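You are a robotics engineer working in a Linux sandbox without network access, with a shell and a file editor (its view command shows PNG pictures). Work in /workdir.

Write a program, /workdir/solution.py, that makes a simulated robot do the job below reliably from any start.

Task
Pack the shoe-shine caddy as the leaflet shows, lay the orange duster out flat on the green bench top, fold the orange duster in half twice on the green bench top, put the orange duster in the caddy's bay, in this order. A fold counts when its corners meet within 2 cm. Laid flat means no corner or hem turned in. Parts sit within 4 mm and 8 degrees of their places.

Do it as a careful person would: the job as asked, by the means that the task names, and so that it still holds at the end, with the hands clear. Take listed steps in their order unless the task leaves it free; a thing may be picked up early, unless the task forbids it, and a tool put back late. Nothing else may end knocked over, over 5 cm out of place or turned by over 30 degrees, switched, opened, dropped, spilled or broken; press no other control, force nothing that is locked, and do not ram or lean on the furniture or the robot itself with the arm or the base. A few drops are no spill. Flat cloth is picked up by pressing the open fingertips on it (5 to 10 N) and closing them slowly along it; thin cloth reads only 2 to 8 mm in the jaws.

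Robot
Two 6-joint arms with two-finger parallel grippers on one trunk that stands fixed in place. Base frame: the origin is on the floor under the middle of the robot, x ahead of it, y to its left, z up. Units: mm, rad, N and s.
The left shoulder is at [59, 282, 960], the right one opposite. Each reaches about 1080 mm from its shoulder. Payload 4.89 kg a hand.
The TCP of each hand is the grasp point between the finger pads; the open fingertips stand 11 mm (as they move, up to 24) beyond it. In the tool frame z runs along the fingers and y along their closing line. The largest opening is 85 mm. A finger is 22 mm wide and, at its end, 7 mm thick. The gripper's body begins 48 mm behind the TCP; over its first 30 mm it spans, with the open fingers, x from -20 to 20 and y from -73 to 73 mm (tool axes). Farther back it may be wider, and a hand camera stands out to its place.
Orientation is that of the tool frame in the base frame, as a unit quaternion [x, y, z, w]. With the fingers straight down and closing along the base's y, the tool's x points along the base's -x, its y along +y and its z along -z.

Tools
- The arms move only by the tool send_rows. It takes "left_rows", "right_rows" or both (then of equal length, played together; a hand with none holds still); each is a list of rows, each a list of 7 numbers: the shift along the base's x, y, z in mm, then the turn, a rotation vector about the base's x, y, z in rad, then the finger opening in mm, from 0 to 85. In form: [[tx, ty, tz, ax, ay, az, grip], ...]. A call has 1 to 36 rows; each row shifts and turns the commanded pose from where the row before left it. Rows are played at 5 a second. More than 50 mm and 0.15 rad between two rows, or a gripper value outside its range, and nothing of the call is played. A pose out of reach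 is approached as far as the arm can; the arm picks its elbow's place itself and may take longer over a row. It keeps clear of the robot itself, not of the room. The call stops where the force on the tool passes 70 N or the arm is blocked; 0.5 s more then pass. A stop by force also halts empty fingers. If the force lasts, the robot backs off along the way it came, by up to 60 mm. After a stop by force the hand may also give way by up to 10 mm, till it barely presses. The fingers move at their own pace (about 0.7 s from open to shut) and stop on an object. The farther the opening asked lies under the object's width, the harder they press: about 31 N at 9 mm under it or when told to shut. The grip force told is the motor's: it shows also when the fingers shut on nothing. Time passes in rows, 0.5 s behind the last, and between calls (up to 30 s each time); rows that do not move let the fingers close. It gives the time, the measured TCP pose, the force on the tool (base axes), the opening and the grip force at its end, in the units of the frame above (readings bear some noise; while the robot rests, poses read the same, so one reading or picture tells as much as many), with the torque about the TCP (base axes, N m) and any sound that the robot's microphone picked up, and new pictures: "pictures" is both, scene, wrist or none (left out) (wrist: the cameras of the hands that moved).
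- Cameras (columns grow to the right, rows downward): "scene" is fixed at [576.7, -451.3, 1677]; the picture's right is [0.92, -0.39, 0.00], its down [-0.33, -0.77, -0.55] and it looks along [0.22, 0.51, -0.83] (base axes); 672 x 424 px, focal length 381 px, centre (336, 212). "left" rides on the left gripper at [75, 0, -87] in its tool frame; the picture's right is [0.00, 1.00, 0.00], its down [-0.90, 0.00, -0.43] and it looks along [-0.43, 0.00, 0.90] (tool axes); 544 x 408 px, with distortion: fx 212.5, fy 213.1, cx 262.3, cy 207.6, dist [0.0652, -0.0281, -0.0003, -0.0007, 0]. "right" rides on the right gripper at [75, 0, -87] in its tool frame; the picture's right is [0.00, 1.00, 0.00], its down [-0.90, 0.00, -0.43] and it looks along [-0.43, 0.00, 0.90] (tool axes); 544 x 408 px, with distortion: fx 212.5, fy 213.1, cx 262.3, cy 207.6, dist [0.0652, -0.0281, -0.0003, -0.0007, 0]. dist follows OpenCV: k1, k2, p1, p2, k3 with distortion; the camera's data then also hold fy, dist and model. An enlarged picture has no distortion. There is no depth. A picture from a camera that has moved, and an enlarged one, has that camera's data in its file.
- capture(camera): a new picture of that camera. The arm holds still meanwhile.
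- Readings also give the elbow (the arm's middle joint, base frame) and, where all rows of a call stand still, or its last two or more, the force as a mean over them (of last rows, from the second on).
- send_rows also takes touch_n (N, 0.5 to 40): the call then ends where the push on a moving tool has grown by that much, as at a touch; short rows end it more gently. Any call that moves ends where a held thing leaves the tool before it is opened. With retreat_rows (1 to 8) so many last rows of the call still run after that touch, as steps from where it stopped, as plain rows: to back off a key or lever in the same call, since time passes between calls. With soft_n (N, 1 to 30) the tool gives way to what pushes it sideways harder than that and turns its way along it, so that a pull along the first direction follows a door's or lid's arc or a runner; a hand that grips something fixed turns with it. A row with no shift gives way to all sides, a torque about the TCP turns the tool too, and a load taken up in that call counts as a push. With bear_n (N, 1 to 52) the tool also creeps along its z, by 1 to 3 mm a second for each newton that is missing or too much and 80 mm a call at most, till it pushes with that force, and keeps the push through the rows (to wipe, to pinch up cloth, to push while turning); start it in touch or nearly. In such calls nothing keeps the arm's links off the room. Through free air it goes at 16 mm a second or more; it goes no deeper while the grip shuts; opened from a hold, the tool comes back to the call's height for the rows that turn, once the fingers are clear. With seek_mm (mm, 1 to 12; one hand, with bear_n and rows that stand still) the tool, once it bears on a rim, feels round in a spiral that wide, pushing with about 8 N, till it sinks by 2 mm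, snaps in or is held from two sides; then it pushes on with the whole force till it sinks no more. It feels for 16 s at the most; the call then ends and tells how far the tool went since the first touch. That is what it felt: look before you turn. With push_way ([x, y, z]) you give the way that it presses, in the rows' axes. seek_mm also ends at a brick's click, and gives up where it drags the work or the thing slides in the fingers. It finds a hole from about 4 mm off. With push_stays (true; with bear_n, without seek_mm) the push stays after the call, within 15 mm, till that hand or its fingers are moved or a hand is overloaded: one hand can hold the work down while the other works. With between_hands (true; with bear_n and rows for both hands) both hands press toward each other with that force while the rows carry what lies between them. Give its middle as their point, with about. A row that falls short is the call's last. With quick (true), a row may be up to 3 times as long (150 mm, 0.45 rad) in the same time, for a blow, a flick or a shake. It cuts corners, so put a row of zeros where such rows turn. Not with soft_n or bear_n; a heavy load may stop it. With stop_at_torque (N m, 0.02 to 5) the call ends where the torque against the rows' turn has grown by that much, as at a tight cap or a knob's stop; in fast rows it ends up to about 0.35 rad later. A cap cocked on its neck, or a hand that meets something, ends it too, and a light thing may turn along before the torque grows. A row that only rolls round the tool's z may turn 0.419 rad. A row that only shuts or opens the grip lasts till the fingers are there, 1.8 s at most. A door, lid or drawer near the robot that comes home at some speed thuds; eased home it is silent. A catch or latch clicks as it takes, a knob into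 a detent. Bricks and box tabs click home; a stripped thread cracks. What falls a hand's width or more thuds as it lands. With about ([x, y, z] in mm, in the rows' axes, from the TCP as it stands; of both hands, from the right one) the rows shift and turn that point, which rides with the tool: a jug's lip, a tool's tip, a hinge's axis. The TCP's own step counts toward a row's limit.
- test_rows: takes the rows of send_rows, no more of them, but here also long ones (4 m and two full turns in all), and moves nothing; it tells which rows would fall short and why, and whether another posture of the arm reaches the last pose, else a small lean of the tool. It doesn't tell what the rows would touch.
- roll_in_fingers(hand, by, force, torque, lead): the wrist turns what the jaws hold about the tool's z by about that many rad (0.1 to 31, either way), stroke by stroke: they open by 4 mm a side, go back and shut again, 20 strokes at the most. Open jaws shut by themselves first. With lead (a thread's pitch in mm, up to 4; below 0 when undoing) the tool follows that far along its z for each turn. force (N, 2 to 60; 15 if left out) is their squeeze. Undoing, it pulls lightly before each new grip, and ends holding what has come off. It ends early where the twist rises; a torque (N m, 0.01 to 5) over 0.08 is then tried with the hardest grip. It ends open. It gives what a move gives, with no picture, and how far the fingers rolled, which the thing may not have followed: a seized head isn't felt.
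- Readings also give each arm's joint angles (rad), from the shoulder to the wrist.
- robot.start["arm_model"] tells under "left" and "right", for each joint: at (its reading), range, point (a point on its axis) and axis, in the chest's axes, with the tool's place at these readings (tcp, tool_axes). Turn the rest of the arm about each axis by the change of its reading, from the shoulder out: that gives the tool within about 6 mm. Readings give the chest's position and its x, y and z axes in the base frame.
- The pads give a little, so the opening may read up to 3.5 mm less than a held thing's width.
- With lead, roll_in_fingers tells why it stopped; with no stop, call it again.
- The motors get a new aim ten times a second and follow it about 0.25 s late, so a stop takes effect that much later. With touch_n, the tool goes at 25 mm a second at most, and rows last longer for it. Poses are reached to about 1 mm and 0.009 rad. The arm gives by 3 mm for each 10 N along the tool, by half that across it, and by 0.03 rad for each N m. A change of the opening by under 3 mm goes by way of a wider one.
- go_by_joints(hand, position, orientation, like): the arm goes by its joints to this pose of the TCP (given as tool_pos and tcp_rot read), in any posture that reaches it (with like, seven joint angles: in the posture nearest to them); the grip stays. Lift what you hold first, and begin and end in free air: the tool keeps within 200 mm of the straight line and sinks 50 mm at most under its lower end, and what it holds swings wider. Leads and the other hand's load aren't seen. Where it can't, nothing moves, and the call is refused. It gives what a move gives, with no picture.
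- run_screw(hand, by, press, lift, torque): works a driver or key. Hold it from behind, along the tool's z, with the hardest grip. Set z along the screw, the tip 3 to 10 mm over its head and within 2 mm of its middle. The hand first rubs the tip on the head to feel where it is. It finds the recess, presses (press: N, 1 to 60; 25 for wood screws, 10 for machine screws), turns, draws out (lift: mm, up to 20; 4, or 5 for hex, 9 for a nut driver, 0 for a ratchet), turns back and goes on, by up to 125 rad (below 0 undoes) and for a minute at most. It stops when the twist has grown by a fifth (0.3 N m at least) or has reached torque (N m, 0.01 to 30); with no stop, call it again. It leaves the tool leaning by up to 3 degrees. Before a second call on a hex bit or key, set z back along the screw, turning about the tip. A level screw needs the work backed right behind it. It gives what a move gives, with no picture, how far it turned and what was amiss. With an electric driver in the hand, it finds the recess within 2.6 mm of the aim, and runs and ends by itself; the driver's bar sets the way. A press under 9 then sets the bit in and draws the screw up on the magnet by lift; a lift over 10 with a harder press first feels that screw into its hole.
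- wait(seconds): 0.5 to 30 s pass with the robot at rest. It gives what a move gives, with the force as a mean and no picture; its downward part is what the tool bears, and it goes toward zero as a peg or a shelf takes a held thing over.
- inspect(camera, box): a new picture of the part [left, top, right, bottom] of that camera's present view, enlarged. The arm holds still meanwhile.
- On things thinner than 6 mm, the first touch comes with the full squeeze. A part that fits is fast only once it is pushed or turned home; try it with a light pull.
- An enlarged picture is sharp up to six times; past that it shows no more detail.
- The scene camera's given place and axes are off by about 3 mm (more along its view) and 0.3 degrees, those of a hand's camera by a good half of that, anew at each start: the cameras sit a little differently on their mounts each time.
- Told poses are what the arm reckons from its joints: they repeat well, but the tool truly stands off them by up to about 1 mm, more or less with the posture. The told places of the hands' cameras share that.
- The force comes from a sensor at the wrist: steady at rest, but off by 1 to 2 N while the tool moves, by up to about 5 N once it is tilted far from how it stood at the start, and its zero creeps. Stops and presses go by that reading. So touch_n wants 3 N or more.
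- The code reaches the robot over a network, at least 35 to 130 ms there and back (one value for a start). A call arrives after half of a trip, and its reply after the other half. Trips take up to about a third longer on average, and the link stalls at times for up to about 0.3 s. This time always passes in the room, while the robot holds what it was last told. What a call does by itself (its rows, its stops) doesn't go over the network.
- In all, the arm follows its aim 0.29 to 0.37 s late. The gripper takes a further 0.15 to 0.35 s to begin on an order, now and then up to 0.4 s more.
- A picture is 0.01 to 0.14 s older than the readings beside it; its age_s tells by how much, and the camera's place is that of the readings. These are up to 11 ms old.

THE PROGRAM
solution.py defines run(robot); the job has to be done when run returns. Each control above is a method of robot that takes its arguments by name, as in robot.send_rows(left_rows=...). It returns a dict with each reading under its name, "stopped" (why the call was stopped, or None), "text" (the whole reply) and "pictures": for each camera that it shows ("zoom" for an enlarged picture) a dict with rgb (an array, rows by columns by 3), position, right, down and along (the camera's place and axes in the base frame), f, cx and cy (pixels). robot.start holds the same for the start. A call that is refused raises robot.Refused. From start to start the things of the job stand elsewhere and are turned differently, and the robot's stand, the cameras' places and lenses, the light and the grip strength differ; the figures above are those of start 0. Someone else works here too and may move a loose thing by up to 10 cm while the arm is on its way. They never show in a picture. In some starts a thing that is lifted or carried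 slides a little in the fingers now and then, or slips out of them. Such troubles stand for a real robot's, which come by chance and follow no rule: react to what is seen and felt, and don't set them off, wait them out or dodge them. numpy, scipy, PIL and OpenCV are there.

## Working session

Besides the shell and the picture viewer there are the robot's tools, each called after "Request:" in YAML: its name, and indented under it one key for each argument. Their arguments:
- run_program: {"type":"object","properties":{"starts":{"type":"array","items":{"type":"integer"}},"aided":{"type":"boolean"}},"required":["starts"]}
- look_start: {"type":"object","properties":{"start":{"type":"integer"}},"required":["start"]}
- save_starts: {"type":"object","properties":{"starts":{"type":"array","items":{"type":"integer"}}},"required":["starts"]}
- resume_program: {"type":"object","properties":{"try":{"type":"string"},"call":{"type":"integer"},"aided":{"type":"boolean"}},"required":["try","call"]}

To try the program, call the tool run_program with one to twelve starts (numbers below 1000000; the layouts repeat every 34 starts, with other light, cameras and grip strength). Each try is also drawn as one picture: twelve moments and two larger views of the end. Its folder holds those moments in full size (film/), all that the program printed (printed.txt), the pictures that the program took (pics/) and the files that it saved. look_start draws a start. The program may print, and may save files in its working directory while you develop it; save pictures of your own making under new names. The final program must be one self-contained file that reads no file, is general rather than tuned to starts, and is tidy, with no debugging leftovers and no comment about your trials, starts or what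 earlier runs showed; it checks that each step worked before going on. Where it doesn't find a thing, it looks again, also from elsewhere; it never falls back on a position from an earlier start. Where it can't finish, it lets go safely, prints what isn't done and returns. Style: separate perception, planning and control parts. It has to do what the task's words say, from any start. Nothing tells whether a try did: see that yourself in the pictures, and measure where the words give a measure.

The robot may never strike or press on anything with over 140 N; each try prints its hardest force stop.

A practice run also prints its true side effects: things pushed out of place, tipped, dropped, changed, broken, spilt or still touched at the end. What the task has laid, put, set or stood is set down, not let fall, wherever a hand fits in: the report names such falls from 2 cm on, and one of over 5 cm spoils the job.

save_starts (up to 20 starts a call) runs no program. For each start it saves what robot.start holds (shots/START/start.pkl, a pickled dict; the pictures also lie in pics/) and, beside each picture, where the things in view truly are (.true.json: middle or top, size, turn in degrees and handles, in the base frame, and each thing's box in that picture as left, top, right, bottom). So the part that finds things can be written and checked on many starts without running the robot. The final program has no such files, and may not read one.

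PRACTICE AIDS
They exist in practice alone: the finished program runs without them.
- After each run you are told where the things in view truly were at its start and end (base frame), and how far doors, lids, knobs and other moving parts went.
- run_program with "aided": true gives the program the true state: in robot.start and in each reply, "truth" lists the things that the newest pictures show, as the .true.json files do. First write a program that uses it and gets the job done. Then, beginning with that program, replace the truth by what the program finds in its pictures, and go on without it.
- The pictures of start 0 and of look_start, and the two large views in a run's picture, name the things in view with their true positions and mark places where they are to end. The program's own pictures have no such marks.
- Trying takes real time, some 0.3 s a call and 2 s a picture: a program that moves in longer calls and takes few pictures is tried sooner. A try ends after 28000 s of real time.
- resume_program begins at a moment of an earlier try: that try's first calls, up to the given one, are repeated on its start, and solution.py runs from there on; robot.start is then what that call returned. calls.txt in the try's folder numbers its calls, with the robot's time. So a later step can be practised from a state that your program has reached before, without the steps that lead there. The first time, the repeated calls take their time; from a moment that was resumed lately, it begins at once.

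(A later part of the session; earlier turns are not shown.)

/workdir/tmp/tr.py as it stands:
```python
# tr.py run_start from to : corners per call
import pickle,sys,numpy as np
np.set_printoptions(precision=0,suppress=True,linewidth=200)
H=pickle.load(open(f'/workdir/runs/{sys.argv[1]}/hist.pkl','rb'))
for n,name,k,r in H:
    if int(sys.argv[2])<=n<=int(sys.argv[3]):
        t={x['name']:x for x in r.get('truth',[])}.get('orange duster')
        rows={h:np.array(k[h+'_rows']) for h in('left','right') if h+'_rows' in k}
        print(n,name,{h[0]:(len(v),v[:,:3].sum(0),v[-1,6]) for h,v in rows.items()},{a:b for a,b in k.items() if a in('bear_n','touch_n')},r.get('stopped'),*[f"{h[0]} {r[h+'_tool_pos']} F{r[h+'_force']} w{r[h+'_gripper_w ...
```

```bash
cd /workdir; cat runs/096_start85/dev.txt; ls runs/096_start85 runs/096_start85/pics; python3 tmp/tr.py 096_start85 6 20; cat exp/rs.py; cat src/b_shapes.py | sed -n 1,125p
```

```text
VARIANT dict(opening=56,outside=6,force=12,step=4.5)
[2 695 r2] seen  0.26/0.27 [135, 134, 136, 133, 190, 191] box [143, 138] top 762.0 
SPREAD 13 xy 12 [[-3, -11, 1], [-4, -5, 2], [-9, -5, 7]]
turn 2.9852853549615217 left
[9 712 r28] pinched  l:- w12.5 g29
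  pinched SPREAD 14 xy 14 [[0, 0, 0], [-3, -6, 1], [-11, -8, 4]]
[12 722 r68] laid  11.2
  dragged SPREAD 22 xy 22 ('z', array([16, 15, 15, 14]), 'sides', array([18,  3,  8, 20]))
[19 733 r84] seen  0.25/0.25 [131, 130, 132, 136, 190, 183] box [140, 140] top 775.0 
STOWED SPREAD 22 xy 22 [[-20, -3, 1], [-3, 5, 1], [-1, 8, 1]] wall -14 turn -1 True
real 83.96047854423523
runs/096_start85:
calls.txt
dev.txt
film
film.png
hist.pkl
log.pkl
pics
printed.txt
rec.pkl
seen.pkl
solution.py

runs/096_start85/pics:
384_zoom.json
384_zoom.png
386_zoom.json
386_zoom.png
394_scene.json
394_scene.png
397_scene.json
397_scene.png
403_zoom.json
403_zoom.png
6 send_rows {'l': (3, array([ -1.,   0., -23.]), np.float64(56.0))} {'touch_n': 10} None l [562.1, -272.9, 764.9] F[-0.3, -0.2, 0.4] w56.5 [[470.0, -186.0, 749.0], [469.0, -181.0, 744.0], [473.0, -176.0, 742.0], [463.0, -182.0, 743.0]]
7 send_rows {'l': (4, array([0., 0., 0.]), np.float64(56.0))} {'bear_n': 12} None l [562.3, -274.2, 761.0] F[-1.7, -0.4, 11.8] w58.0 [[470.0, -187.0, 750.0], [469.0, -181.0, 744.0], [473.0, -176.0, 742.0], [463.0, -183.0, 743.0]]
8 send_rows {'l': (14, array([-6., 23.,  4.]), np.float64(9.0))} {'bear_n': 12} None l [556.1, -252.3, 765.5] F[0.5, -3.9, 12.3] w13.5 [[466.0, -188.0, 747.0], [466.0, -180.0, 744.0], [471.0, -175.0, 743.0], [461.0, -182.0, 743.0]]
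9 send_rows {'l': (1, array([0., 0., 0.]), np.float64(0.0))} {} None l [555.9, -252.2, 765.6] F[1.7, -2.9, 12.1] w12.5 [[466.0, -188.0, 747.0], [466.0, -180.0, 744.0], [471.0, -175.0, 743.0], [461.0, -182.0, 743.0]]
10 capture {} {} None [[466.0, -188.0, 747.0], [466.0, -180.0, 744.0], [471.0, -175.0, 743.0], [461.0, -182.0, 743.0]]
11 send_rows {'l': (36, array([ 13., 240.,  48.]), np.float64(0.0))} {} None l [567.8, -9.7, 808.0] F[-0.4, -0.3, 0.1] w10.8 [[643.0, -78.0, 753.0], [637.0, -94.0, 742.0], [631.0, -96.0, 741.0], [642.0, -92.0, 742.0]]
12 send_rows {'l': (9, array([-13., 109., -30.]), np.float64(0.0))} {} None l [554.4, 98.0, 780.4] F[0.1, -4.3, 5.6] w11.2 [[632.0, 16.0, 757.0], [627.0, -2.0, 756.0], [624.0, -4.0, 756.0], [632.0, -4.0, 755.0]]
13 capture {} {} None [[632.0, 16.0, 757.0], [627.0, -2.0, 756.0], [624.0, -4.0, 756.0], [632.0, -4.0, 755.0]]
14 send_rows {'l': (4, array([-3., 28.,  0.]), np.float64(58.8))} {} None l [550.5, 126.1, 777.6] F[0.1, -0.4, 0.7] w59.2 [[633.0, 20.0, 756.0], [627.0, 2.0, 756.0], [624.0, 0.0, 756.0], [632.0, 0.0, 755.0]]
15 send_rows {'l': (2, array([ 0.,  0., 30.]), np.float64(58.8))} {} None l [550.1, 126.2, 807.3] F[-0.4, -0.4, 0.2] w59.2 [[633.0, 20.0, 756.0], [627.0, 2.0, 756.0], [624.0, 0.0, 756.0], [632.0, 0.0, 755.0]]
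16 send_rows {'l': (4, array([ 0.,  0., 60.]), np.float64(58.8))} {} None l [550.1, 126.6, 868.2] F[-0.1, -0.3, 0.0] w59.2 [[633.0, 20.0, 756.0], [627.0, 2.0, 756.0], [624.0, 0.0, 756.0], [632.0, 0.0, 755.0]]
17 send_rows {'l': (17, array([-160.,  354.,  252.]), np.float64(85.0))} {} None l [390.1, 479.9, 1119.7] F[-0.4, -0.1, 0.1] w85.2 [[633.0, 20.0, 756.0], [627.0, 2.0, 756.0], [624.0, 0.0, 756.0], [632.0, 0.0, 755.0]]
18 send_rows {'r': (11, array([105., 453.,  -8.]), np.float64(85.0))} {} None r [564.9, 73.5, 1071.5] F[-0.5, -0.9, -0.5] w84.0 [[633.0, 20.0, 756.0], [627.0, 2.0, 756.0], [624.0, 0.0, 756.0], [632.0, 0.0, 755.0]]
19 inspect {} {} None [[633.0, 20.0, 756.0], [627.0, 2.0, 756.0], [624.0, 0.0, 756.0], [632.0, 0.0, 755.0]]
import json
def resume(robot,name):
    global SPY,PLACE,VERB
    VERB=1; SPY=R=Spy(robot); PLACE=place=Workplace(R); sc=place.scene; T={}; note.f=1
    for c in ('scene','left','right'):
        for t in json.load(open(f'/workdir/shots/{START%34}/pics/000_{c}.true.json'))['things']: T[t['name']]=t
    b=np.array(T['green bench top']['top']); sc.bench=b[:2]-[355,695]; sc.caddy=frame_at((b[0]-135,b[1]-110,740),0)
    f=frame_at((b[0]+140,b[1]-40,740)); sc.leaflet=[(f@frame_at(turn=(0,LEAFLET_SLOPE,0)),Prism.box((0,90),(-250,250),(0,305)))]
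    S=pickle.load(open(f'/workdir/runs/{name}/seen.pkl','rb')); place.hands.mounts=S[0][3]
    F=Folder(place); F.site=next(find_sites(place.arms,sc,F.expected)); return F
def heights(): return 'z',(own()[:,2]-741).astype(int),'sides',np.linalg.norm(own()-np.roll(own(),-1,0),axis=1).astype(int)
def run(robot):
    try: experiment(robot)
    except Trouble as e: print('GAVE UP',e)
    finally: pickle.dump(SEEN,open('seen.pkl','wb')); SPY.save(); print('real',time.time()-SPY.t0)
def pop():
    L=open('/workdir/tmp/queue.txt').read().split('\n'); open('/workdir/tmp/queue.txt','w').write('\n'.join(L[1:])); print('VARIANT',L[0]); return eval(L[0])
def pic(H,h,box=(162,125,362,275)): H.sight(h,box)


# ======================================================================================
# Known shapes and colours
# ======================================================================================

# Brightness, red over green and blue over green: logarithms, counted from the bench's.
COLOURS = {
    "green": (0.0, 0.0, 0.0), "wood": (0.42, 0.32, -0.08), "cream": (0.65, 0.23, 0.15),
    "black": (-1.15, 0.27, 0.17), "brown": (-0.45, 0.82, -0.38), "red": (-0.55, 1.35, 0.14),
    "blue": (-0.45, -0.12, 0.70), "orange": (-0.05, 0.98, -0.72),
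}
# Sides in the shade are lit by the bench or the caddy.
SHADED = {"green": (-0.9, -0.05, -0.08), "wood": (-0.6, 0.48, -0.38), "cream": (0.25, 0.24, 0.0),
          "black": (-1.8, 0.03, 0.0), "brown": (-1.07, 0.7, -0.45)}
METAL = (0.4, 0.24, 0.17)  # where it does not mirror what it lies on


@dataclass(frozen=True)
class Kind:
    """A kind of part. Its frame is in the middle of its foot; the last piece is its top."""
    name: str
    colours: tuple
    size: tuple
    pieces: tuple
    grips: tuple  # heights over the foot that the fingertips may reach down to
    holes: tuple  # in the caddy's frame
    band: tuple = ()  # the heights between which it has another colour than its own, and that colour

    @property
    def cap(self):
        return self.pieces[-1]

    @property
    def round(self):
        return self.cap.half_length == self.cap.half_width

    @property
    def foot(self):
        length, width = np.array(self.size) / 2
        return Prism(length, width, 0.0, self.cap.high, width * self.round)

    @property
    def middle(self):
        return self.cap.high / 2 * UP

    def coat(self, colour):
        """The part roughly, as prisms of one colour each."""
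        low, high, second = self.band or (0, 0, None)
        layers = ((0, low, colour), (low, high, second), (high, self.cap.high, colour))
        return [(replace(self.foot, low=a, high=b), paint) for a, b, paint in layers if b > a]

    @property
    def bulk(self):
        """Prisms that enclose the part, each from the foot up."""
        if self is not DAUBER:
            return [replace(self.foot, high=self.cap.high + 1)]
        return [replace(self.foot, high=self.cap.low + 1), Prism.disc(self.cap.rounding + 0.6, 0, self.cap.high + 1)]

    def width_at(self, grip):
        return 2 * max(piece.half_width for piece in self.bulk if piece.high > grip)


BRUSH = Kind("buffing brush", ("black", "brown"), (95, 30),
             (Prism(47.3, 15, 0, 17, 1.5), Prism(46.5, 14, 20, 35, 3.5)), (14, 19), ((157, 55), (157, -55)))
POT = Kind("cream pot", ("blue", "red"), (36, 36),
           (Prism.disc(16.5, 0.5, 10), Prism.disc(17.3, 10, 28), Prism.disc(17.7, 35, 46.5)), (22, 33),
           ((102, 86), (102, -86)), (10, 28, "cream"))
DAUBER = Kind("dauber", ("black", "brown", "cream"), (24, 24),
              (Prism.disc(12, 0, 15), Prism.disc(12, 34, 39), Prism.disc(10.2, 40, 55.3)), (30, 42),
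              ((102, 40), (102, 0), (102, -40)), (39, 55.3, "wood"))
TIN = Kind("wax tin", ("black", "brown", "cream"), (52, 52),
           (Prism.disc(25.5, 0, 15), Prism.disc(26, 16, 25.5)), (13,), ((35, 72), (35, 0), (35, -72)),
           (0, 15, "metal"))
LEAFLET_ORDER = (BRUSH, POT, DAUBER, TIN)
# A brush that has rolled over is handled as a block whose top is the face that lies uppermost.
BRUSH_ON_ITS_SIDE = Kind("buffing brush", (), (95, 35), (Prism(47.3, 17.5, 0, 29.5, 2),), (9,), ())
BRUSH_ON_ITS_BACK = Kind("buffing brush", (), (95, 30), (Prism(47.3, 15, 0, 35, 2),), (14,), ())

# The caddy's frame is in the middle of its foot, x running from the bay to the holes.
CADDY_FLOOR, CADDY_TOP = 12.0, 22.0
HOLE_PLAY = 1.0
HOLE_BLOCK = Prism.box((-1, 185), (-120, 120), (0, CADDY_TOP))
BAY_BLOCK = Prism.box((-185, -1), (-120, 120), (0, 36))
BAY = Prism.box((-178, -8), (-113, 113), (0, CADDY_FLOOR))
BAY_WALLS = tuple(Prism.box(xs, ys, (0, 36)) for xs, ys in (
    ((-185, -178), (-120, 120)), ((-8, -1), (-120, 120)),
    ((-185, -1), (-120, -113)), ((-185, -1), (113, 120))))

# The room's frame is at the front right corner of the bench top.
FAR = 3000.0
BENCH_SIZE = np.array([710.0, 1390.0])
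BENCH_TOP = Prism.box((-FAR, FAR), (-FAR, FAR), (-FAR, 0))
WALLS = (Prism.box((-FAR, FAR), (-FAR, -130), (0, FAR)), Prism.box((BENCH_SIZE[0], FAR), (-FAR, FAR), (0, FAR)))
WALL_SHELF = Prism.box((-FAR, -265), (-FAR, 12), (640, FAR))
ANY_PART = (frame_at(BENCH_Z * UP), Prism.box((-FAR, FAR), (-FAR, FAR), (0, DAUBER.cap.high)))
LEAFLET_WIDTH, LEAFLET_SLOPE = 420.0, 0.48

DUSTER_SIDE = 270.0

FINGER_HALF = 11.0


def fingertip(width):
    """How far the fingertips stand beyond the TCP."""
    return float(np.interp(width, (0, 28, 40, 56, 70, 85), (24, 23.5, 22.3, 20, 16.5, 11)))


def finger_pieces(width):
    """The fingers and the palm, in the tool frame."""
    tip, pad = fingertip(width), width / 2
    one_side = ((11, (pad, pad + 7), (tip - 37, tip)), (11, (pad, pad + 14), (tip - 38, tip - 7)),
                (14, (pad + 2, pad + 31), (tip - 57, tip - 38)), (19.5, (8, pad + 12), (-90, tip - 46)),
                (9, (pad + 12, max(pad + 29, 62)), (-92, tip - 57)))
    return [Prism.box((-half, half), side * np.array(ys), zs)
            for half, ys, zs in one_side for side in (-1, 1)] + [Prism.box((-18, 18), (-38, 38), (-100, -44))]


WRIST_PIECES = (Prism.disc(38, -230, -92), Prism.box((58, 98), (-15, 15), (-124, -78)),
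                Prism.box((-58, -33), (-19, 19), (-129, -78)))
# The whole hand more roughly, with z running from the fingers to the wrist.
HAND_BULK = (Prism.box((-14, 14), (-42, 42), (-24, 15)), Prism.box((-20, 20), (-64, 64), (15, 92)),
             Prism.disc(42, 78, 230), Prism.box((-98, 58), (-19, 19), (78, 129)))
TRUNK = (np.eye(4), Prism.box((-200, 130), (-480, 480), (0, 960)))
CAMERA_IN_TOOL = np.array([75.0, 0.0, -87.0])
```

```bash
cd /workdir; grep -n "GLIDE" -A22 runs/098_start205/solution.py | sed -n 1,50p; for s in 205 210 211 218 222; do echo "== $s"; grep -B7 "^STOWED" runs/098_start$s/dev.txt | cut -c1-150; done
```

```text
2635:GLIDE = dict(step=35)
2636-
2637-
2638-class ClothHands:
2639-    """What the hands do with cloth: pinch, carry, release, wipe and pat."""
2640-
2641-    def __init__(self, place):
2642-        self.place, self.hands, self.arms = place, place.hands, place.arms
2643-        self.misses = dict.fromkeys(HANDS, 0)  # pinches in a row that each hand has lost
2644-
2645-    def press_down(self, openings, force, **options):
2646-        for _ in range(3):
2647-            self.hands.work_jaws({hand: [opening] * 4 for hand, opening in openings.items()},
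2648-                                 bear_n=force, push_way=DOWN, **options)
2649-            if min(self.hands.force(hand)[2] for hand in openings) > 0.6 * force:
2650-                break
2651-
2652-    def set_on(self, handling):
2653-        """Bring the fingertips down on the cloth, and press."""
2654-        hands, grips = self.hands, handling.grips
2655-        openings = {hand: pinch.opening for hand, pinch in handling.pinches.items()}
2656-        self.place.bring({hand: hover(self.arms[hand], grip) for hand, grip in grips.items()}, max(openings.values()))
2657-        hands.move({hand: [grip.moved(25 * UP)] for hand, grip in grips.items()}, opening=openings)
--
2817:        cloth.carry(next((paths for paths in draws if paths_are_clear(self.arms, self.scene, paths, 30)), planned), step=GLIDE['step'])
2818-        outward = -heading(site.yaw)
2819-        rims = {hand: tip_of(self.hands.pose(hand))[:2] + 42 * outward for hand in HANDS}
2820-        cloth.release(HANDS)
2821-        if span > 200:
2822-            cloth.stroke_on(rims, outward)
2823-
2824-    def move_over(self, duster):
2825-        """Take the duster up by some spot of its edge, and draw it out over the site."""
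2826-        outline = duster.outline
2827-        for tried, i in enumerate(self.place.chance.integers(len(outline), size=40)):
2828-            inward = left_of(unit(outline[(i + 12) % len(outline)] - outline[i - 12]))
2829-            edge = outline[i] + 1.5 * max(tried - 10, 0) * inward
2830-            pinch = Pinch(edge, inward, 50.0, z=self.scene.floor_at(edge) + 2)
2831-            if handling := plan_move(self.arms, self.scene, self.site, pinch):
2832-                self.cloth.take(handling)
2833-                self.cloth.carry(handling.paths)
2834-                self.cloth.unpinch(handling)
2835-                self.expected = self.site.middle
2836-                return
2837-        raise Trouble("it can't be taken up")
2838-
2839-    def smooth_out(self, duster):
--
3077:    CUR['k']=CUR.get('k',START)+1; GLIDE['step']=(35,18)[CUR['k']%2]; print('    step',GLIDE['step']); _spread(self,handling)
3078-Folder.spread=spread_
== 205
[101 245 r423] seen  0.26/0.27 [135, 137, 132, 133, 190, 189] box [139, 141] top 760.0 
FOLD2 [0, 0, 0] SPREAD 9 xy 8 [[-2, 3, 1], [-1, 4, 2], [-8, 2, 3]] True
[104 250 r427] caddy  found 0.96 moved [-0.2 -0.1] err [ 0.1 -1. ] yaw 0.16
[114 270 r563] pinched  l:- w4.3 g7
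[115 278 r593] laid  4.7
[121 290 r605] seen  0.27/0.28 [151, 115, 142, 131, 196, 186] box [153, 141] top 779.0 
    turn 0.3
STOWED SPREAD 47 xy 47 [[24, 16, 0], [31, 3, 3], [46, 7, 4]] wall -6 turn -8 True
== 210
[144 342 r729] seen  0.25/0.27 [133, 134, 133, 130, 189, 186] box [140, 138] top 761.0 
FOLD2 [0, 0, 0] SPREAD 24 xy 15 [[0, 0, 4], [3, 2, 5], [-10, 9, 20]] True
[147 347 r733] caddy  found 0.94 moved [-0.5  0.1] err [-1.1 -0.9] yaw -0.10
[154 363 r759] pinched  l:- w14.1 g14
[155 369 r782] laid  12.9
[161 382 r794] seen  0.24/0.26 [136, 126, 127, 129, 182, 185] box [140, 135] top 773.0 
    turn 0.1
STOWED SPREAD 21 xy 19 [[1, 0, 6], [2, 3, 8], [-17, 1, 12]] wall -16 turn -2 True
== 211
[186 413 r786] seen  0.26/0.27 [134, 136, 133, 133, 188, 191] box [144, 141] top 763.0 
FOLD2 [6, 0, 0] SPREAD 18 xy 18 [[5, 7, 3], [-10, -4, 4], [-8, 1, 6]] True
[189 419 r790] caddy  found 0.95 moved [-0.1  0. ] err [1.  0.4] yaw -0.02
[196 436 r819] pinched  l:- w13.6 g19
[197 443 r847] laid  8.8
[203 455 r870] seen  0.25/0.27 [138, 122, 130, 132, 187, 181] box [139, 144] top 788.0 
    turn 0.2
STOWED SPREAD 37 xy 36 [[-14, 12, 2], [-18, 7, 4], [-33, 16, 6]] wall -12 turn -5 True
== 218
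[115 272 r538] seen  0.26/0.27 [134, 135, 133, 132, 189, 188] box [138, 142] top 760.0 
FOLD2 [0, 0, 0] SPREAD 14 xy 9 [[-3, -1, 2], [-9, 3, 8], [-2, 4, 13]] True
[118 278 r543] caddy  found 0.93 moved [-0.2  0.5] err [2.2 1.3] yaw -0.07
[125 296 r573] pinched  l:- w5.1 g23
[126 303 r602] laid  3.6
[132 315 r618] seen  0.24/0.26 [140, 119, 123, 131, 184, 179] box [143, 139] top 785.0 
    turn 0.4
STOWED SPREAD 40 xy 40 [[-39, -4, 3], [-20, 1, 4], [-22, -1, 8]] wall -12 turn -5 True
== 222
[81 182 r322] seen  0.26/0.27 [134, 136, 132, 133, 188, 190] box [138, 141] top 762.0 
FOLD2 [11, 10, 10] SPREAD 26 xy 18 [[1, 4, 2], [-7, 6, 13], [-16, -2, 20]] True
[84 188 r327] caddy  found 0.92 moved [-0.5 -0.1] err [-1.  -1.5] yaw -0.07
[91 205 r359] pinched  l:- w12.0 g36
[92 212 r384] laid  3.2
[98 224 r501] seen  0.24/0.25 [131, 139, 120, 130, 187, 181] box [142, 142] top 787.0 
    turn 0.5
STOWED SPREAD 38 xy 36 [[-26, -10, 0], [9, -2, 13], [8, -1, 14]] wall -4 turn 0 True
```

```bash
cd /workdir; cat src/d_arm.py; sed -n 1,255p src/b_geom.py
```

```text
# ======================================================================================
# Planning: the arms' reach
# ======================================================================================

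class Arm:
    """Closed-form kinematics of one arm, in the elbow-up posture that it starts in."""

    def __init__(self, start, hand):
        model = start["arm_model"][hand]
        points = np.array(model["point"]) + np.array(start["chest position"])
        axes = np.array(model["axis"], float)
        self.side = axes[0, 2]
        self.base = points[0]
        across = unit(axes[1]) * self.side

        def span(a, b):
            step = points[b] - points[a]
            return np.linalg.norm(step - (step @ across) * across)

        self.upper, self.fore, self.wrist_drop = span(1, 3), span(3, 4), 100.0
        self.offset = (points[5] - points[0]) @ across
        tool_z = np.array(model["tool_axes"])[2]
        tcp = np.array(model["tcp"]) + np.array(start["chest position"])
        self.tool = (tcp - points[5]) @ tool_z
        self.limits = np.array(model["range"])[[0, 1, 3, 4, 5, 6]]

    @lru_cache(maxsize=16)
    def solve(self, pose):
        """Joint angles and joint places for a pose, or None where it is out of reach."""
        rot = pose.rot
        wrist = pose.pos - self.tool * rot[:, 2]
        level = (wrist - self.base)[:2] * [1, self.side]
        radius = np.linalg.norm(level)
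        if radius < self.offset + 20:
            return None
        pan = angle_of(level) - np.arcsin(self.offset / radius)
        out = np.array([np.cos(pan), self.side * np.sin(pan), 0.0])
        across = np.array([-np.sin(pan), self.side * np.cos(pan), 0.0])
        pitch = np.arctan2(-rot[:, 2] @ out, -rot[2, 2])
        link = np.cos(pitch) * out - np.sin(pitch) * UP
        knuckle = wrist - self.wrist_drop * link
        ahead, height = (knuckle - self.base) @ out, knuckle[2] - self.base[2]
        reach = np.hypot(ahead, height)
        cosine = (reach ** 2 - self.upper ** 2 - self.fore ** 2) / (2 * self.upper * self.fore)
        if abs(cosine) > 1:
            return None
        elbow = np.arccos(cosine)
        lift = np.arctan2(ahead, height) - np.arctan2(self.fore * np.sin(elbow),
                                                      self.upper + self.fore * cosine)
        roll = self.side * np.arctan2(np.cross(-link, rot[:, 0]) @ rot[:, 2], -link @ rot[:, 0])
        unleant = pan - self.side * pose.yaw
        joints = np.array([pan, lift, elbow, lift + elbow - pitch,
                           np.arccos(np.clip(rot[:, 2] @ across, -1, 1)),
                           unleant + wrap(roll - unleant)])
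        bend = self.base + self.upper * (np.sin(lift) * out + np.cos(lift) * UP)
        places = [self.base + self.offset * across, bend + self.offset * across, bend,
                  knuckle - self.offset * across, knuckle, wrist]
        return joints, np.array(places)

    def reaches(self, pose):
        solved = self.solve(pose)
        if solved is None:
            return False
        spare = np.array([0.05, 0.05, 0.0, 0.05, 0.2, 0.05])
        joints = solved[0]
        within = (joints > self.limits[:, 0] + spare) & (joints < self.limits[:, 1] - spare)
        return bool(within.all() and 0.28 < joints[2] < self.limits[2, 1] - 0.12)

    def pose_from(self, reading, hand):
        """The TCP's pose in a reading, its yaw counted the way the last joint is wound."""
        joints = reading[hand + "_joint angles"]
        rot = Rotation.from_quat(reading[hand + "_tcp_rot"]).as_matrix()
        return Pose.from_rot(reading[hand + "_tool_pos"], rot, self.side * (joints[0] - joints[6]))


# ======================================================================================
# Geometry
# ======================================================================================

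FINGERS_DOWN = np.diag([-1.0, 1.0, -1.0, 1.0])


def other(hand):
    return HANDS[1 - HANDS.index(hand)]


def unit(v):
    v = np.asarray(v, float)
    return v / max(np.linalg.norm(v), 1e-9)


def heading(angle):
    return np.array([np.cos(angle), np.sin(angle)])


def angle_of(v):
    return float(np.arctan2(v[1], v[0]))


def left_of(v):
    return np.array([-v[1], v[0]])


def wrap(angle, period=2 * np.pi):
    return (angle + period / 2) % period - period / 2


def at(xy, z):
    return np.array([xy[0], xy[1], z], float)


def turn2(angle):
    c, s = np.cos(angle), np.sin(angle)
    return np.array([[c, -s], [s, c]])


def frame_at(pos=(0, 0, 0), yaw=0.0, turn=(0, 0, 0)):
    """A frame as a 4 x 4 matrix: turned by yaw, then by the rotation vector turn."""
    frame = np.eye(4)
    frame[:2, :2] = turn2(yaw)
    frame[:3, :3] = cv2.Rodrigues(np.array(turn, float))[0] @ frame[:3, :3]
    frame[:3, 3] = pos
    return frame


def out_of(frame, points):
    return np.asarray(points, float) @ frame[:3, :3].T + frame[:3, 3]


def into(frame, points):
    return (np.asarray(points, float) - frame[:3, 3]) @ frame[:3, :3]


def yaw_of(frame):
    return angle_of(frame[:2, 0])


def tilt_of(frame):
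    return float(np.arccos(np.clip(frame[2, 2], -1, 1)))


def nudged(frame, x, y, yaw=0.0):
    """The frame shifted along the bench and turned about the vertical through its origin."""
    turned = frame_at(frame[:3, 3] + [x, y, 0], yaw)
    turned[:3, :3] = turned[:3, :3] @ frame[:3, :3]
    return turned


@dataclass(frozen=True)
class Prism:
    """An upright prism over a rounded rectangle, in the frame of the thing it belongs to."""
    half_length: float
    half_width: float
    low: float
    high: float
    rounding: float = 0.0
    middle: tuple = (0.0, 0.0)

    @staticmethod
    def disc(radius, low, high, middle=(0.0, 0.0)):
        return Prism(radius, radius, low, high, radius, middle)

    @staticmethod
    def box(xs, ys, zs):
        return Prism(np.ptp(xs) / 2, np.ptp(ys) / 2, *zs, 0.0, (np.mean(xs), np.mean(ys)))

    @cached_property
    def core(self):
        return np.array([self.half_length, self.half_width]) - self.rounding

    def rim(self, z):
        count = 32 if self.rounding else 4
        ways = heading((np.arange(count) + 0.5) * 2 * np.pi / count).T
        return np.c_[self.middle + ways * self.rounding + np.sign(ways) * self.core, np.full(count, z)]

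    @property
    def corners(self):
        return np.vstack([self.rim(self.low), self.rim(self.high)])

    def grown(self, by):
        return Prism(self.half_length + by, self.half_width + by, self.low - by, self.high + by,
                     self.rounding and self.rounding + by, self.middle)

    def side_distance(self, points):
        x, y = (np.abs(points[..., i] - self.middle[i]) - self.core[i] for i in (0, 1))
        return np.hypot(np.maximum(x, 0), np.maximum(y, 0)) + np.minimum(np.maximum(x, y), 0) - self.rounding

    def distance(self, points):
        side = self.side_distance(points)
        upright = np.maximum(self.low - points[..., 2], points[..., 2] - self.high)
        return (np.hypot(np.maximum(side, 0), np.maximum(upright, 0))
                + np.minimum(np.maximum(side, upright), 0))


def skin(piece, spacing):
    """Points over a prism's surface."""
    halves = (piece.half_length, piece.half_width)
    xs, ys, zs = [np.linspace(a, b, 2 + int((b - a) / spacing)) for a, b in
                  [(-half, half) for half in halves] + [(piece.low, piece.high)]]
    points = np.stack(np.meshgrid(xs, ys, zs), -1).reshape(-1, 3)
    outer = np.any(np.abs(points[:, :2]) >= halves, 1) | np.isin(points[:, 2], (piece.low, piece.high))
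    points = points[outer]
    if piece.rounding == piece.half_length:
        radius = np.maximum(np.linalg.norm(points[:, :2], axis=1, keepdims=True), piece.rounding)
        points[:, :2] *= piece.rounding / radius
    return points + at(piece.middle, 0)


@dataclass(frozen=True, eq=False)
class Pose:
    """A pose of the TCP: turned by yaw about the vertical, then leant.

    At yaw 0 the jaws close along y and the camera is on the robot's side. lean is the
    level way in which the fingers point, its length the angle from straight down.
    """
    pos: np.ndarray
    yaw: float = 0.0
    lean: np.ndarray = field(default_factory=lambda: np.zeros(2))

    @cached_property
    def frame(self):
        return frame_at(self.pos, self.yaw, (self.lean[1], -self.lean[0], 0.0)) @ FINGERS_DOWN

    @property
    def rot(self):
        return self.frame[:3, :3]

    @staticmethod
    def from_rot(pos, rot, yaw_near=0.0):
        lean = unit(rot[:2, 2]) * np.arccos(np.clip(-rot[2, 2], -1, 1))
        upright = Rotation.from_rotvec([-lean[1], lean[0], 0.0]).as_matrix() @ rot
        yaw = yaw_near + wrap(angle_of(-upright[:2, 0]) - yaw_near)
        return Pose(np.array(pos, float), yaw, lean)

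    def moved(self, shift):
        return replace(self, pos=self.pos + shift)

    def at_height(self, z):
        return replace(self, pos=at(self.pos, z))

    def toward(self, other, share):
        return Pose(self.pos + share * (other.pos - self.pos),
                    self.yaw + share * (other.yaw - self.yaw),
                    self.lean + share * (other.lean - self.lean))

    def turn_to(self, other):
        """An upper bound of the angle turned on the way to the other pose."""
        return float(np.hypot(other.yaw - self.yaw, np.linalg.norm(other.lean - self.lean)))


class View:
    """A picture with the camera that took it."""

    def __init__(self, picture, mount=np.eye(4)):
        """mount is the camera's true frame within the frame that the picture tells."""
        self.rgb = np.ascontiguousarray(picture["rgb"])
        told = frame_at(picture["position"])
        told[:3, :3] = np.array([picture[k] for k in ("right", "down", "along")]).T
        self.frame = told @ mount
        self.origin, self.axes = self.frame[:3, 3], self.frame[:3, :3].T
        self.hidden = np.zeros(self.rgb.shape[:2], np.uint8)
        self.focal = np.array([picture["f"], picture.get("fy", picture["f"])], float)
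        self.centre = np.array([picture["cx"], picture["cy"]], float) - 0.5
        self.dist = np.array(picture.get("dist", np.zeros(5)), float)
        self.size = np.array(self.rgb.shape[1::-1])

    def project(self, points):
        """Pixels of base-frame points; those out of the lens's field land far outside."""
        local = (np.asarray(points, float) - self.origin) @ self.axes.T
        depth = np.maximum(local[..., 2], 1e-3)
        x, y = local[..., 0] / depth, local[..., 1] / depth
        r2 = np.minimum(x * x + y * y, 2.6)
        k1, k2, p1, p2, k3 = self.dist
        radial = 1 + r2 * (k1 + r2 * (k2 + r2 * k3))
        x, y = np.clip(x, -5, 5), np.clip(y, -5, 5)
        bent = np.stack([x * radial + 2 * p1 * x * y + p2 * (r2 + 2 * x * x),
                         y * radial + 2 * p2 * x * y + p1 * (r2 + 2 * y * y)], -1)
        return bent * self.focal + self.centre

    def on_plane(self, pixels, z):
        """Base-frame points where the pixels' rays meet the level plane at height z."""
        pixels = np.asarray(pixels, float)
        flat = (pixels.reshape(-1, 1, 2) - self.centre) / self.focal
        flat = cv2.undistortPoints(flat, np.eye(3), self.dist).reshape(-1, 2)
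        rays = np.c_[flat, np.ones(len(flat))] @ self.axes
        length = (z - self.origin[2]) / np.minimum(rays[:, 2], -1e-3)
        return (self.origin + rays * length[:, None]).reshape(pixels.shape[:-1] + (3,))

    def sees(self, points, margin=0):
        pixels = self.project(points)
        return np.all((pixels >= margin) & (pixels <= self.size - 1 - margin), -1)

    def cover(self, mask, points):
        """Mark in a mask what the convex body with these corners covers."""
        hull = cv2.convexHull(np.round(self.project(points)).astype(np.int32))
        cv2.fillConvexPoly(mask, hull, 1)
        cv2.polylines(mask, [hull], True, 1, 5)

    def shows(self, points, hidden=None):
        columns, rows = np.moveaxis(np.clip(self.project(points), 0, self.size - 1).astype(int), -1, 0)
        return self.sees(points, 2) & ((self.hidden if hidden is None else hidden)[rows, columns] == 0)

    def sample(self, image, points):
        """The image's values at the pixels of base-frame points, arranged in two axes."""
        pixels = self.project(points).astype(np.float32)
        return cv2.remap(image, pixels[..., 0], pixels[..., 1], cv2.INTER_LINEAR)


class Grid:
    """A level raster over the base frame: rows run along x, columns along y."""

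    def __init__(self, low, high, step):
        self.low, self.step = np.array(low, float), step
        self.shape = tuple(np.ceil((np.array(high) - self.low) / step).astype(int))

    def points(self, z):
        xy = self.place(np.stack(np.indices(self.shape), -1))
        return np.dstack([xy, np.full(self.shape, float(z))])

    def place(self, cells):
        return self.low + np.asarray(cells, float) * self.step

    def cell(self, xy):
        return (np.asarray(xy, float)[..., :2] - self.low) / self.step

    def read(self, image, xy, outside=0.0):
        cells = np.moveaxis(self.cell(xy), -1, 0)
        return ndimage.map_coordinates(image.astype(np.float32), cells, order=1, cval=outside)
```

```bash
cd /workdir; sed -n 1,215p src/e_plan.py; cat src/h_work.py; cat tmp/site2.py tmp/common.py
```

```text
# ======================================================================================
# Planning: clearance, looks, ways and grasps
# ======================================================================================

LINK_RADII = (66.0, 54.0, 56.0, 48.0)


@lru_cache
def hand_skin(width):
    fingers = finger_pieces(width)
    return np.vstack([skin(piece, 8) for piece in fingers[:4]]
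                     + [skin(piece, 18) for piece in (*fingers[4:], *WRIST_PIECES)])


def gaps_to(arm, pose, width, obstacles, load=None):
    """The gap, up to 40 mm, between each obstacle and the hand, its load or the arm.
    The arm's radii hold a margin already, so its gaps count threefold."""
    if not arm.reaches(pose):
        return np.full(len(obstacles), -np.inf)
    hand = hand_skin(round(width))
    hand = out_of(pose.frame, hand if load is None else np.vstack([hand, load]))
    joints = arm.solve(pose)[1][1:]
    points = np.vstack([hand, np.linspace(joints[:-1], joints[1:], 8).reshape(-1, 3)])
    radii = np.r_[np.zeros(len(hand)), np.tile(LINK_RADII, 8)]
    weights = np.where(radii > 0, 3.0, 1.0)
    gaps = np.full(len(obstacles), 40.0)
    for i, (frame, piece) in enumerate(obstacles):
        low = points[:, 2] - radii < frame[2, 3] + piece.high + 40
        if low.any():
            gaps[i] = ((piece.distance(into(frame, points[low])) - radii[low]) * weights[low]).min(initial=40.0)
    return gaps


def clearance(arm, pose, width, obstacles, load=None):
    return gaps_to(arm, pose, width, obstacles, load).min()


def parked_pose(arm, scene):
    """Where a hand waits on its own side: drawn back, or stretched out to keep the elbow low."""
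    poses = [Pose(at(arm.base[:2] + (ahead, inward * arm.side), z))
             for ahead, inward, z in ((330, -60, 1120), (400, 40, 1080), (780, -20, 990), (480, 190, 1020))]
    return next((pose for pose in poses if clearance(arm, pose, 85, scene.room() + scene.leaflet) > 30), poses[-1])


def arm_pieces(arm, pose):
    """An arm with its hand, as obstacles for the other one."""
    upright = pose.frame @ FINGERS_DOWN
    pieces = [(upright, piece) for piece in HAND_BULK]
    places = arm.solve(pose)[1]
    for a, b, radius in zip(places, places[1:], (LINK_RADII[0], *LINK_RADII)):
        tilt = unit(np.cross(UP, b - a)) * np.arccos(unit(b - a)[2])
        pieces.append((frame_at(a, turn=tilt), Prism.disc(radius, -radius / 2, np.linalg.norm(b - a) + radius / 2)))
    return pieces


def obstacles_for(arms, scene, hand, but=None, other_at=None):
    """All that a hand has to keep clear of while the other one is at a pose, or parked."""
    arm = arms[other(hand)]
    return scene.things(but) + scene.room() + [TRUNK] + arm_pieces(arm, other_at or parked_pose(arm, scene))


def hover(arm, pose):
    """The pose from which the hand goes straight down to this one, or None."""
    return next((above for above in (pose.moved(rise * UP) for rise in (65, 45, 30)) if arm.reaches(above)), None)


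def strain(arm, pose):
    """A cost for standing near the end of the arm's reach or of the wrist's roll."""
    joints = arm.solve(pose)[0]
    return 20 * max(0.6 - joints[2], 0) + 2 * max(abs(joints[5]) - 2.2, 0) + 10 * max(0.5 - np.sin(joints[4]), 0)


def wound(arm, pose):
    """The pose with its yaw counted so that the wrist's roll is within its range."""
    pan = angle_of(pose.pos - arm.base)
    return replace(pose, yaw=pan + wrap(pose.yaw - pan + 0.25 * arm.side) - 0.25 * arm.side)


def look_poses(arm, target, distance, obstacles, turn=0.0):
    """Poses from which the hand's camera sees a point, the steepest views first."""
    outward = unit((target - arm.base)[:2])
    for lean in sorted(np.arange(-0.6, 1.3, 0.06), key=abs):
        pose = Pose(np.zeros(3), angle_of(outward) + turn, lean * outward)
        pose = pose.moved(target - pose.rot @ (CAMERA_IN_TOOL + distance * unit((-0.06, 0, 1))))
        if clearance(arm, pose, 85, obstacles) > 25 and strain(arm, pose) < 4:
            yield wound(arm, pose)


def stations(start, way):
    """Closely spaced poses along a way."""
    for a, b in zip([start, *way], way):
        count = 1 + int(max(np.linalg.norm(b.pos - a.pos) / 25, a.turn_to(b) / 0.15))
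        yield from (a.toward(b, (i + 1) / count) for i in range(count))


def way_is_clear(arm, start, way, width, obstacles, load=None, margin=12.0):
    """Whether a way keeps the margin from each obstacle, or at least the gap that its ends have."""
    first, last = (gaps_to(arm, end, width, obstacles, load) for end in (start, way[-1]))
    needed = np.minimum(np.minimum(first, last) - 1, margin) if arm.reaches(start) else np.minimum(last - 1, 5)
    return all((gaps_to(arm, pose, width, obstacles, load) > needed).all() for pose in stations(start, way))


def hub_pose(arm, start, goal, inward=0.0):
    """A pose in free air between two others, half-way out from the shoulder."""
    middle = start.toward(goal, 0.5)
    out = turn2(inward * arm.side) @ unit((middle.pos - arm.base)[:2])
    return Pose(at(arm.base[:2] + 540 * out, 1050), middle.yaw)


def ways_between(arm, start, goal):
    """Ways for the empty hand, the simple ones first."""
    highest = max(start.pos[2], goal.pos[2])
    if min(start.pos[2], goal.pos[2]) > BENCH_Z + 150:
        yield [goal]
    for z in (highest, highest + 60, highest + 160):
        yield [start.at_height(z), goal.at_height(z), goal]
    for inward, rise in itertools.product((0.0, 0.3), (80.0, 0.0)):
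        for hubs in ([(start, goal)], [(start, start), (goal, goal)]):
            yield [start.moved(rise * UP), *(hub_pose(arm, *ends, inward) for ends in hubs),
                   goal.moved(rise * UP), goal]
    chance = np.random.default_rng(0)
    for _ in range(300):
        poses = [start.toward(goal, share) for share in np.sort(chance.random(chance.integers(1, 3)))]
        yield [Pose(at(pose.pos[:2] + chance.normal(0, 130, 2), chance.uniform(900, 1120)),
                    pose.yaw + chance.normal(0, 0.3), pose.lean * chance.random()) for pose in poses] + [goal]


def plan_way(arm, start, goal, width, obstacles):
    """Poses that lead the empty hand to the goal; the simplest clear way, or None."""
    return next((way for way in ways_between(arm, start, goal)
                 if way_is_clear(arm, start, way, width, obstacles, margin=20)), None)


def plan_carry(arm, start, goal, width, obstacles, load):
    """Poses that carry a load from one pose to over another one; or None.
    The load stays upright and no higher than needed, so that it could not fall far."""
    low = [(frame, piece) for frame, piece in obstacles if piece.high < 100]
    leans = [turn2(-pose.yaw) @ pose.lean for pose in (start, goal)]
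    count = 2 + int(np.linalg.norm(goal.pos - start.pos) / 30 + start.turn_to(goal) / 0.2)

    def station(share, pull):
        pose = start.toward(goal, share)
        xy = pose.pos[:2] + pull * np.sin(np.pi * share) * unit((arm.base - pose.pos)[:2])
        pose = Pose(at(xy, min(start.pos[2], goal.pos[2])), pose.yaw, turn2(pose.yaw) @ (leans[0] + share * (leans[1] - leans[0])))
        return next((above for above in (pose.moved(rise * UP) for rise in range(20, 170, 10))
                     if clearance(arm, above, width, low, load) > 15), None)

    def way_with(pull):
        poses = list(itertools.takewhile(bool, (station(share, pull) for share in np.linspace(0, 1, count))))
        if len(poses) < count:
            return None
        heights = np.array([pose.pos[2] for pose in poses])
        heights[0] = max(heights[0], start.pos[2])
        heights = np.minimum(np.maximum.accumulate(heights), np.maximum.accumulate(heights[::-1])[::-1])
        raised = (pose.at_height(z) for pose, z in zip(poses, ndimage.maximum_filter1d(heights, 3)))
        way = [high if arm.reaches(high) else pose for high, pose in zip(raised, poses)]
        return way if way_is_clear(arm, way[0], way[1:], width, obstacles, load) else None

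    return next(filter(None, map(way_with, (0, 80, -80, 180))), None)


@dataclass(frozen=True)
class Grasp:
    """How a hand holds a part: the jaws close across its axis, and the fingers lean from that axis by pitch."""
    hand: str
    kind: Kind
    pitch: float
    grip: float
    shift: float = 0.0  # from the part's axis, the way that the fingers lean

    @property
    def width(self):
        return self.kind.width_at(self.grip)

    @property
    def depth(self):
        return np.clip((self.kind.cap.high - self.grip) / 2, 6, 14)

    def for_lying(self):
        """The same grasp with the fingertips stopping short of what the part's side lies on."""
        beyond = self.depth * abs(np.sin(self.pitch)) + FINGER_HALF * abs(np.cos(self.pitch))
        return replace(self, shift=np.sign(self.pitch) * min(self.kind.foot.half_width - 4 - beyond, 0))

    @cached_property
    def hold(self):
        """The part's frame in the tool frame."""
        height = self.grip + self.depth * np.cos(self.pitch) + FINGER_HALF * abs(np.sin(self.pitch))
        pose = Pose(np.array([self.shift, 0, height]), 0.0, np.array([self.pitch, 0.0]))
        return np.linalg.inv(pose.moved((self.depth - fingertip(self.width)) * pose.rot[:, 2]).frame)

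    @property
    def load(self):
        """Points over the held part, in the tool frame."""
        return out_of(self.hold, skin(self.kind.foot, 12))

    def pose(self, frame, spin):
        tool = frame @ frame_at(yaw=spin) @ np.linalg.inv(self.hold)
        return Pose.from_rot(tool[:3, 3], tool[:3, :3])


@dataclass
class Stand:
    """A hand at a part that stands, to take it up or to let it go."""
    grasp: Grasp
    frame: np.ndarray
    pose: Pose
    opening: float
    tip: float
    cost: float

    def carried_to(self, frame):
        """The same stand for a frame close by."""
        moved = frame @ np.linalg.inv(self.frame) @ self.pose.frame


class Workplace:
    """Leads the hands round the things on the bench and keeps the scene up to date."""

    FREE_OF_FINGERS = (100, 0, 425, 243)
    # Two rounds of spots to look at, in the caddy's frame.
    SURVEY = (((-110, -260), (-110, -430), (70, -430), (220, -370), (90, -240)),
              ((0, -330), (-100, 0), (120, 0), (300, -250), (-100, 260), (150, 260)))

    def __init__(self, robot):
        self.hands = Hands(robot)
        self.arms = self.hands.arms
        self.scene = Scene([Part(kind, colour) for kind in LEAFLET_ORDER for colour in kind.colours])
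        self.chance = np.random.default_rng(0)

    def obstacles(self, hand, but=None):
        """What a hand has to keep clear of once the other one is parked."""
        return obstacles_for(self.arms, self.scene, hand, but)

    def follow(self, paths, **options):
        """Go through poses in free air."""
        stop = self.hands.move(paths, **options)
        if stop or any(np.linalg.norm(self.hands.pose(hand).pos - way[-1].pos) > 14 for hand, way in paths.items()):
            raise Trouble(stop or "a hand fell short of its goal")

    def lead(self, hand, goal, opening):
        """Take an empty hand to a pose, round the other one as it stands."""
        arm, start = self.arms[hand], self.hands.pose(hand)
        if np.linalg.norm(start.pos - goal.pos) < 3 and start.turn_to(goal) < 0.03:
            return
        obstacles = obstacles_for(self.arms, self.scene, hand, other_at=self.hands.pose(other(hand)))
        way = plan_way(arm, start, goal, max(opening, self.hands.width(hand)), obstacles)
        if way is None:
            raise NoWay(f"no clear way for the {hand} hand")
        self.follow({hand: way}, opening={hand: opening}, rest=1)

    def park(self, hand):
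        self.lead(hand, parked_pose(self.arms[hand], self.scene), 85.0)

    def travel(self, hand, goal, opening=85.0):
        """Take an empty hand to a pose, the other one out of its way."""
        self.park(other(hand))
        self.lead(hand, goal, opening)

    def bring(self, goals, opening):
        """Take one empty hand or both to their poses."""
        starts = {hand: self.hands.pose(hand) for hand in goals}
        if all(np.linalg.norm((starts[hand].pos - goal.pos)[:2]) < 110 for hand, goal in goals.items()) and len(goals) > 1:
            paths = {hand: [starts[hand].toward(goal, share) for share in (0.25, 0.5, 0.75, 1)] for hand, goal in goals.items()}
            if paths_are_clear(self.arms, self.scene, paths, 85):
                self.follow({hand: [goal] for hand, goal in goals.items()}, opening=dict.fromkeys(goals, opening))
                return
        first, *second = sorted(goals, key=lambda hand: np.linalg.norm(self.hands.pose(hand).pos - goals[hand].pos))
        self.travel(first, goals[first], opening)
        for hand in second:
            self.lead(hand, goals[hand], opening)

    def rise(self, hand, by):
        """Draw a hand straight up, and toward its shoulder where it could not reach otherwise."""
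        arm, pose = self.arms[hand], self.hands.pose(hand)
        inward = at(unit((arm.base - pose.pos)[:2]), 0)
        ways = [[pose.moved(30 * UP), pose.moved(by * UP + back * inward)] for back in (0, 15, -15, 40)]
        self.hands.move({hand: next((way for way in ways if arm.reaches(way[-1])), ways[0][:1])}, step=25)

    def let_go(self):
        """Lower whatever a hand still holds till it touches, open the jaws, and lift the hands off the work."""
        hands = self.hands
        for hand in HANDS:
            if hands.holds(hand):
                hands.work_jaws({hand: [0, 0]})
            if hands.holds(hand):
                hands.move({hand: [hands.pose(hand).at_height(BENCH_Z + 25)]}, step=10, touch_n=4)
                hands.work_jaws({hand: [min(hands.width(hand) + 12, 85)] * 2})
            if hands.pose(hand).pos[2] < BENCH_Z + 140:
                self.rise(hand, 90)

    def go_to_look(self, hand, target, distance, turn=0.0):
        """Bring a hand's camera over a point; tells whether the arm can do that."""
        poses = look_poses(self.arms[hand], at(target, BENCH_Z), distance, self.obstacles(hand), turn)
        for pose in itertools.islice(poses, 0, 7, 3):
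            try:
                self.travel(hand, pose)
                return True
            except NoWay:
                continue
        return False

    def look(self, hand, target, distance, turn=0.0):
        """Sights from over a point: one, or none where the arm can't get there."""
        return [self.hands.sight(hand, self.FREE_OF_FINGERS)] if self.go_to_look(hand, target, distance, turn) else []

    def nearer_hand(self, xy):
        return min(HANDS, key=lambda hand: np.linalg.norm(self.arms[hand].base[:2] - xy[:2]) + 120 * (hand == "left"))

    def get_bearings(self):
        """Find the caddy, the bench and the leaflet from high above, and learn how the cameras sit."""
        scene, sights, best = self.scene, [], 0.65
        for target in ((540, -80), (720, -120), (450, -130), (600, 100), (850, 0)):
            if best < 0.8 and self.go_to_look("right", target, 560, turn=-0.4):
                sights.append(self.hands.sight("right"))
                caddy, found = find_caddy(sights[-1], scene)
                if found > best:
                    scene.caddy, best = caddy, found
        if scene.caddy is None:
            raise Trouble("the caddy is not to be seen")
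        for spot in ((170, 0, 0), (-100, -330, 0)):
            scene.bench = find_bench(sights)
            if self.go_to_look("right", out_of(scene.caddy, spot), 520, turn=-0.3):
                sights.append(self.hands.sight("right"))
        scene.bench = find_bench(sights)
        scene.leaflet = min(filter(None, (find_leaflet(sight, scene) for sight in sights)),
                            key=lambda pieces: pieces[0][1].half_width, default=[])
        for hand in HANDS:
            self.calibrate(hand)

    def calibrate(self, hand):
        """Learn how a hand's camera sits by looking at the caddy from several sides."""
        target = out_of(self.scene.caddy, (60, 0, 0))
        for _ in range(2):
            sights = [sight for distance, turn in ((260, -1.9), (400, 0.0), (260, 1.4))
                      for sight in self.look(hand, target, distance, turn)]
            mount, caddy, found = fit_mount(sights, self.scene.caddy)
            if len(sights) > 1 and found > 0.6:
                self.hands.mounts[hand], self.scene.caddy = mount, caddy
                return
            self.refind_caddy(hand)
        raise Trouble(f"the {hand} camera can't make out the caddy")

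    def refind_caddy(self, hand):
        for distance, turn in ((480, 0.0), (560, 0.8)):
            if self.go_to_look(hand, out_of(self.scene.caddy, (-60, 0, 0)), distance, turn):
                caddy, found = find_caddy(self.hands.sight(hand), self.scene)
                if found > 0.65:
                    self.scene.caddy = caddy
                    return
        raise Trouble("the caddy is lost from sight")

    def check_caddy(self, hand):
        """Make sure that the caddy stands where it did, else find it anew."""
        for sight in self.look(hand, self.scene.caddy[:2, 3], 420):
            caddy, found = fit_caddy(sight, self.scene)
            note("caddy", None, caddy, found)
            if found > 0.6:
                self.scene.caddy = caddy
                return
        self.refind_caddy(hand)

    def check_parts(self, sight):
        """Forget the places of loose parts that the sight shows not to be there."""
        for part in self.scene.loose:
            shown = None if part.frame is None else top_shown(sight, part.kind, part.frame)
            if shown is not None and shown < 0.75:
                part.lose(part.frame[:2, 3])

    def spots_round(self, hand, xy):
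        """Three spots round a point, from over which it shows from different sides; other ones each time."""
        outward = angle_of(xy - self.arms[hand].base[:2]) + self.chance.uniform(-0.4, 0.4)
        return xy + np.array([(20, 135), (-110, 0), (20, -135)]) @ turn2(outward).T

    def search(self, part, spots):
        """Look for a part that may lie anyhow, round one spot after the other."""
        tried = []
        for spot in spots:
            hand = self.nearer_hand(spot)
            sights = [sight for target in self.spots_round(hand, spot) for sight in self.look(hand, target, 420)]
            note("wide", part, sights, spot)
            for xy in stray_spots(sights, self.scene, part, spot):
                if part.frame is None and all(np.linalg.norm(xy - before) > 25 for before in tried):
                    tried.append(xy)
                    part.frame = find_stray(self.look_closely(xy), self.scene, part, xy)
            if part.frame is not None:
                return

    def look_closely(self, xy):
        hand, box = self.nearer_hand(xy), Prism.disc(65, BENCH_Z, BENCH_Z + 80, tuple(xy)).corners
        return [self.hands.close_up(hand, box) for target in self.spots_round(hand, xy) if self.go_to_look(hand, target, 300)]

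    def survey(self):
        """Search the bench for the upright parts whose place is not known, beside the caddy first."""
        scene, sights = self.scene, []
        for spots in self.SURVEY:
            for spot in spots:
                sights += self.look("right" if spot[1] <= 0 else "left", out_of(scene.caddy, at(spot, 0)), 400)
            for sight in sights:
                self.check_parts(sight)
            find_parts(sights, scene)
            if not scene.missing:
                return
from s1 import *
for i in map(int,sys.argv[1:]):
    sc=scene_of(i); s=start(i); arms={h:Arm(s,h) for h in HANDS}; t0=time.time()
    near=out_of(sc.caddy,(-30,290,0))[:2]; site=next(find_sites(arms,sc,near)); out=f"{i} {(sc.bench+BENCH_SIZE/2).astype(int)} site {site.middle.astype(int)} {site.yaw} {time.time()-t0:.0f}s"; t0=time.time()
    m=plan_move(arms,sc,site,Pinch(near,np.array([1.,0]),50.0))
    out+=f" move {m and (list(m.grips)[0],(turn2(-site.yaw)@(tip_of(list(m.paths.values())[0][-1])[:2]-site.middle)).astype(int))}"
    d=rect(site.middle,site.yaw,270,270); f=plan_first_fold(arms,sc,site,d)
    if f:
        d=rect(d.middle+67*f.way,angle_of(f.way),135,270); g=next(plan_second_folds(arms,sc,d,-f.way)); d=rect(d.middle+67*g.way,angle_of(f.way),135,135); k=plan_stow(arms,sc,d,g.way+f.way); (h,p),=k.paths.items()
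        out+=f" f1 {f.way} f2 {list(g.grips)} {g.way} {g.cost:.1f} stow {h} turn {p[-1].yaw-k.grips[h].yaw:.1f} {k.cost:.1f}"
    print(out,f'{time.time()-t0:.0f}s',flush=True)
import glob,pickle,json,os,sys
def load_src(*names):
    return ''.join(open(f).read() for f in sorted(glob.glob('/workdir/src/[a-y]*.py')) if not names or os.path.basename(f)[0] in names)
def truth(i):
    T={}
    for c in ('scene','left','right'):
        for t in json.load(open(f'/workdir/shots/{i}/pics/000_{c}.true.json'))['things']: T[t['name']]=t
    return T
def start(i): return pickle.load(open(f'/workdir/shots/{i}/start.pkl','rb'))
def sheet(ims,cols,out='/workdir/tmp/a.png'):
    import numpy as np,cv2
    H=max(i.shape[0] for i in ims);W=max(i.shape[1] for i in ims)
    rows=(len(ims)+cols-1)//cols
    M=np.zeros((rows*H,cols*W,3),np.uint8)
    for k,i in enumerate(ims): M[k//cols*H:k//cols*H+i.shape[0],k%cols*W:k%cols*W+i.shape[1]]=i if i.ndim==3 else i[...,None]
    cv2.imwrite(out,M[:,:,::-1])
```

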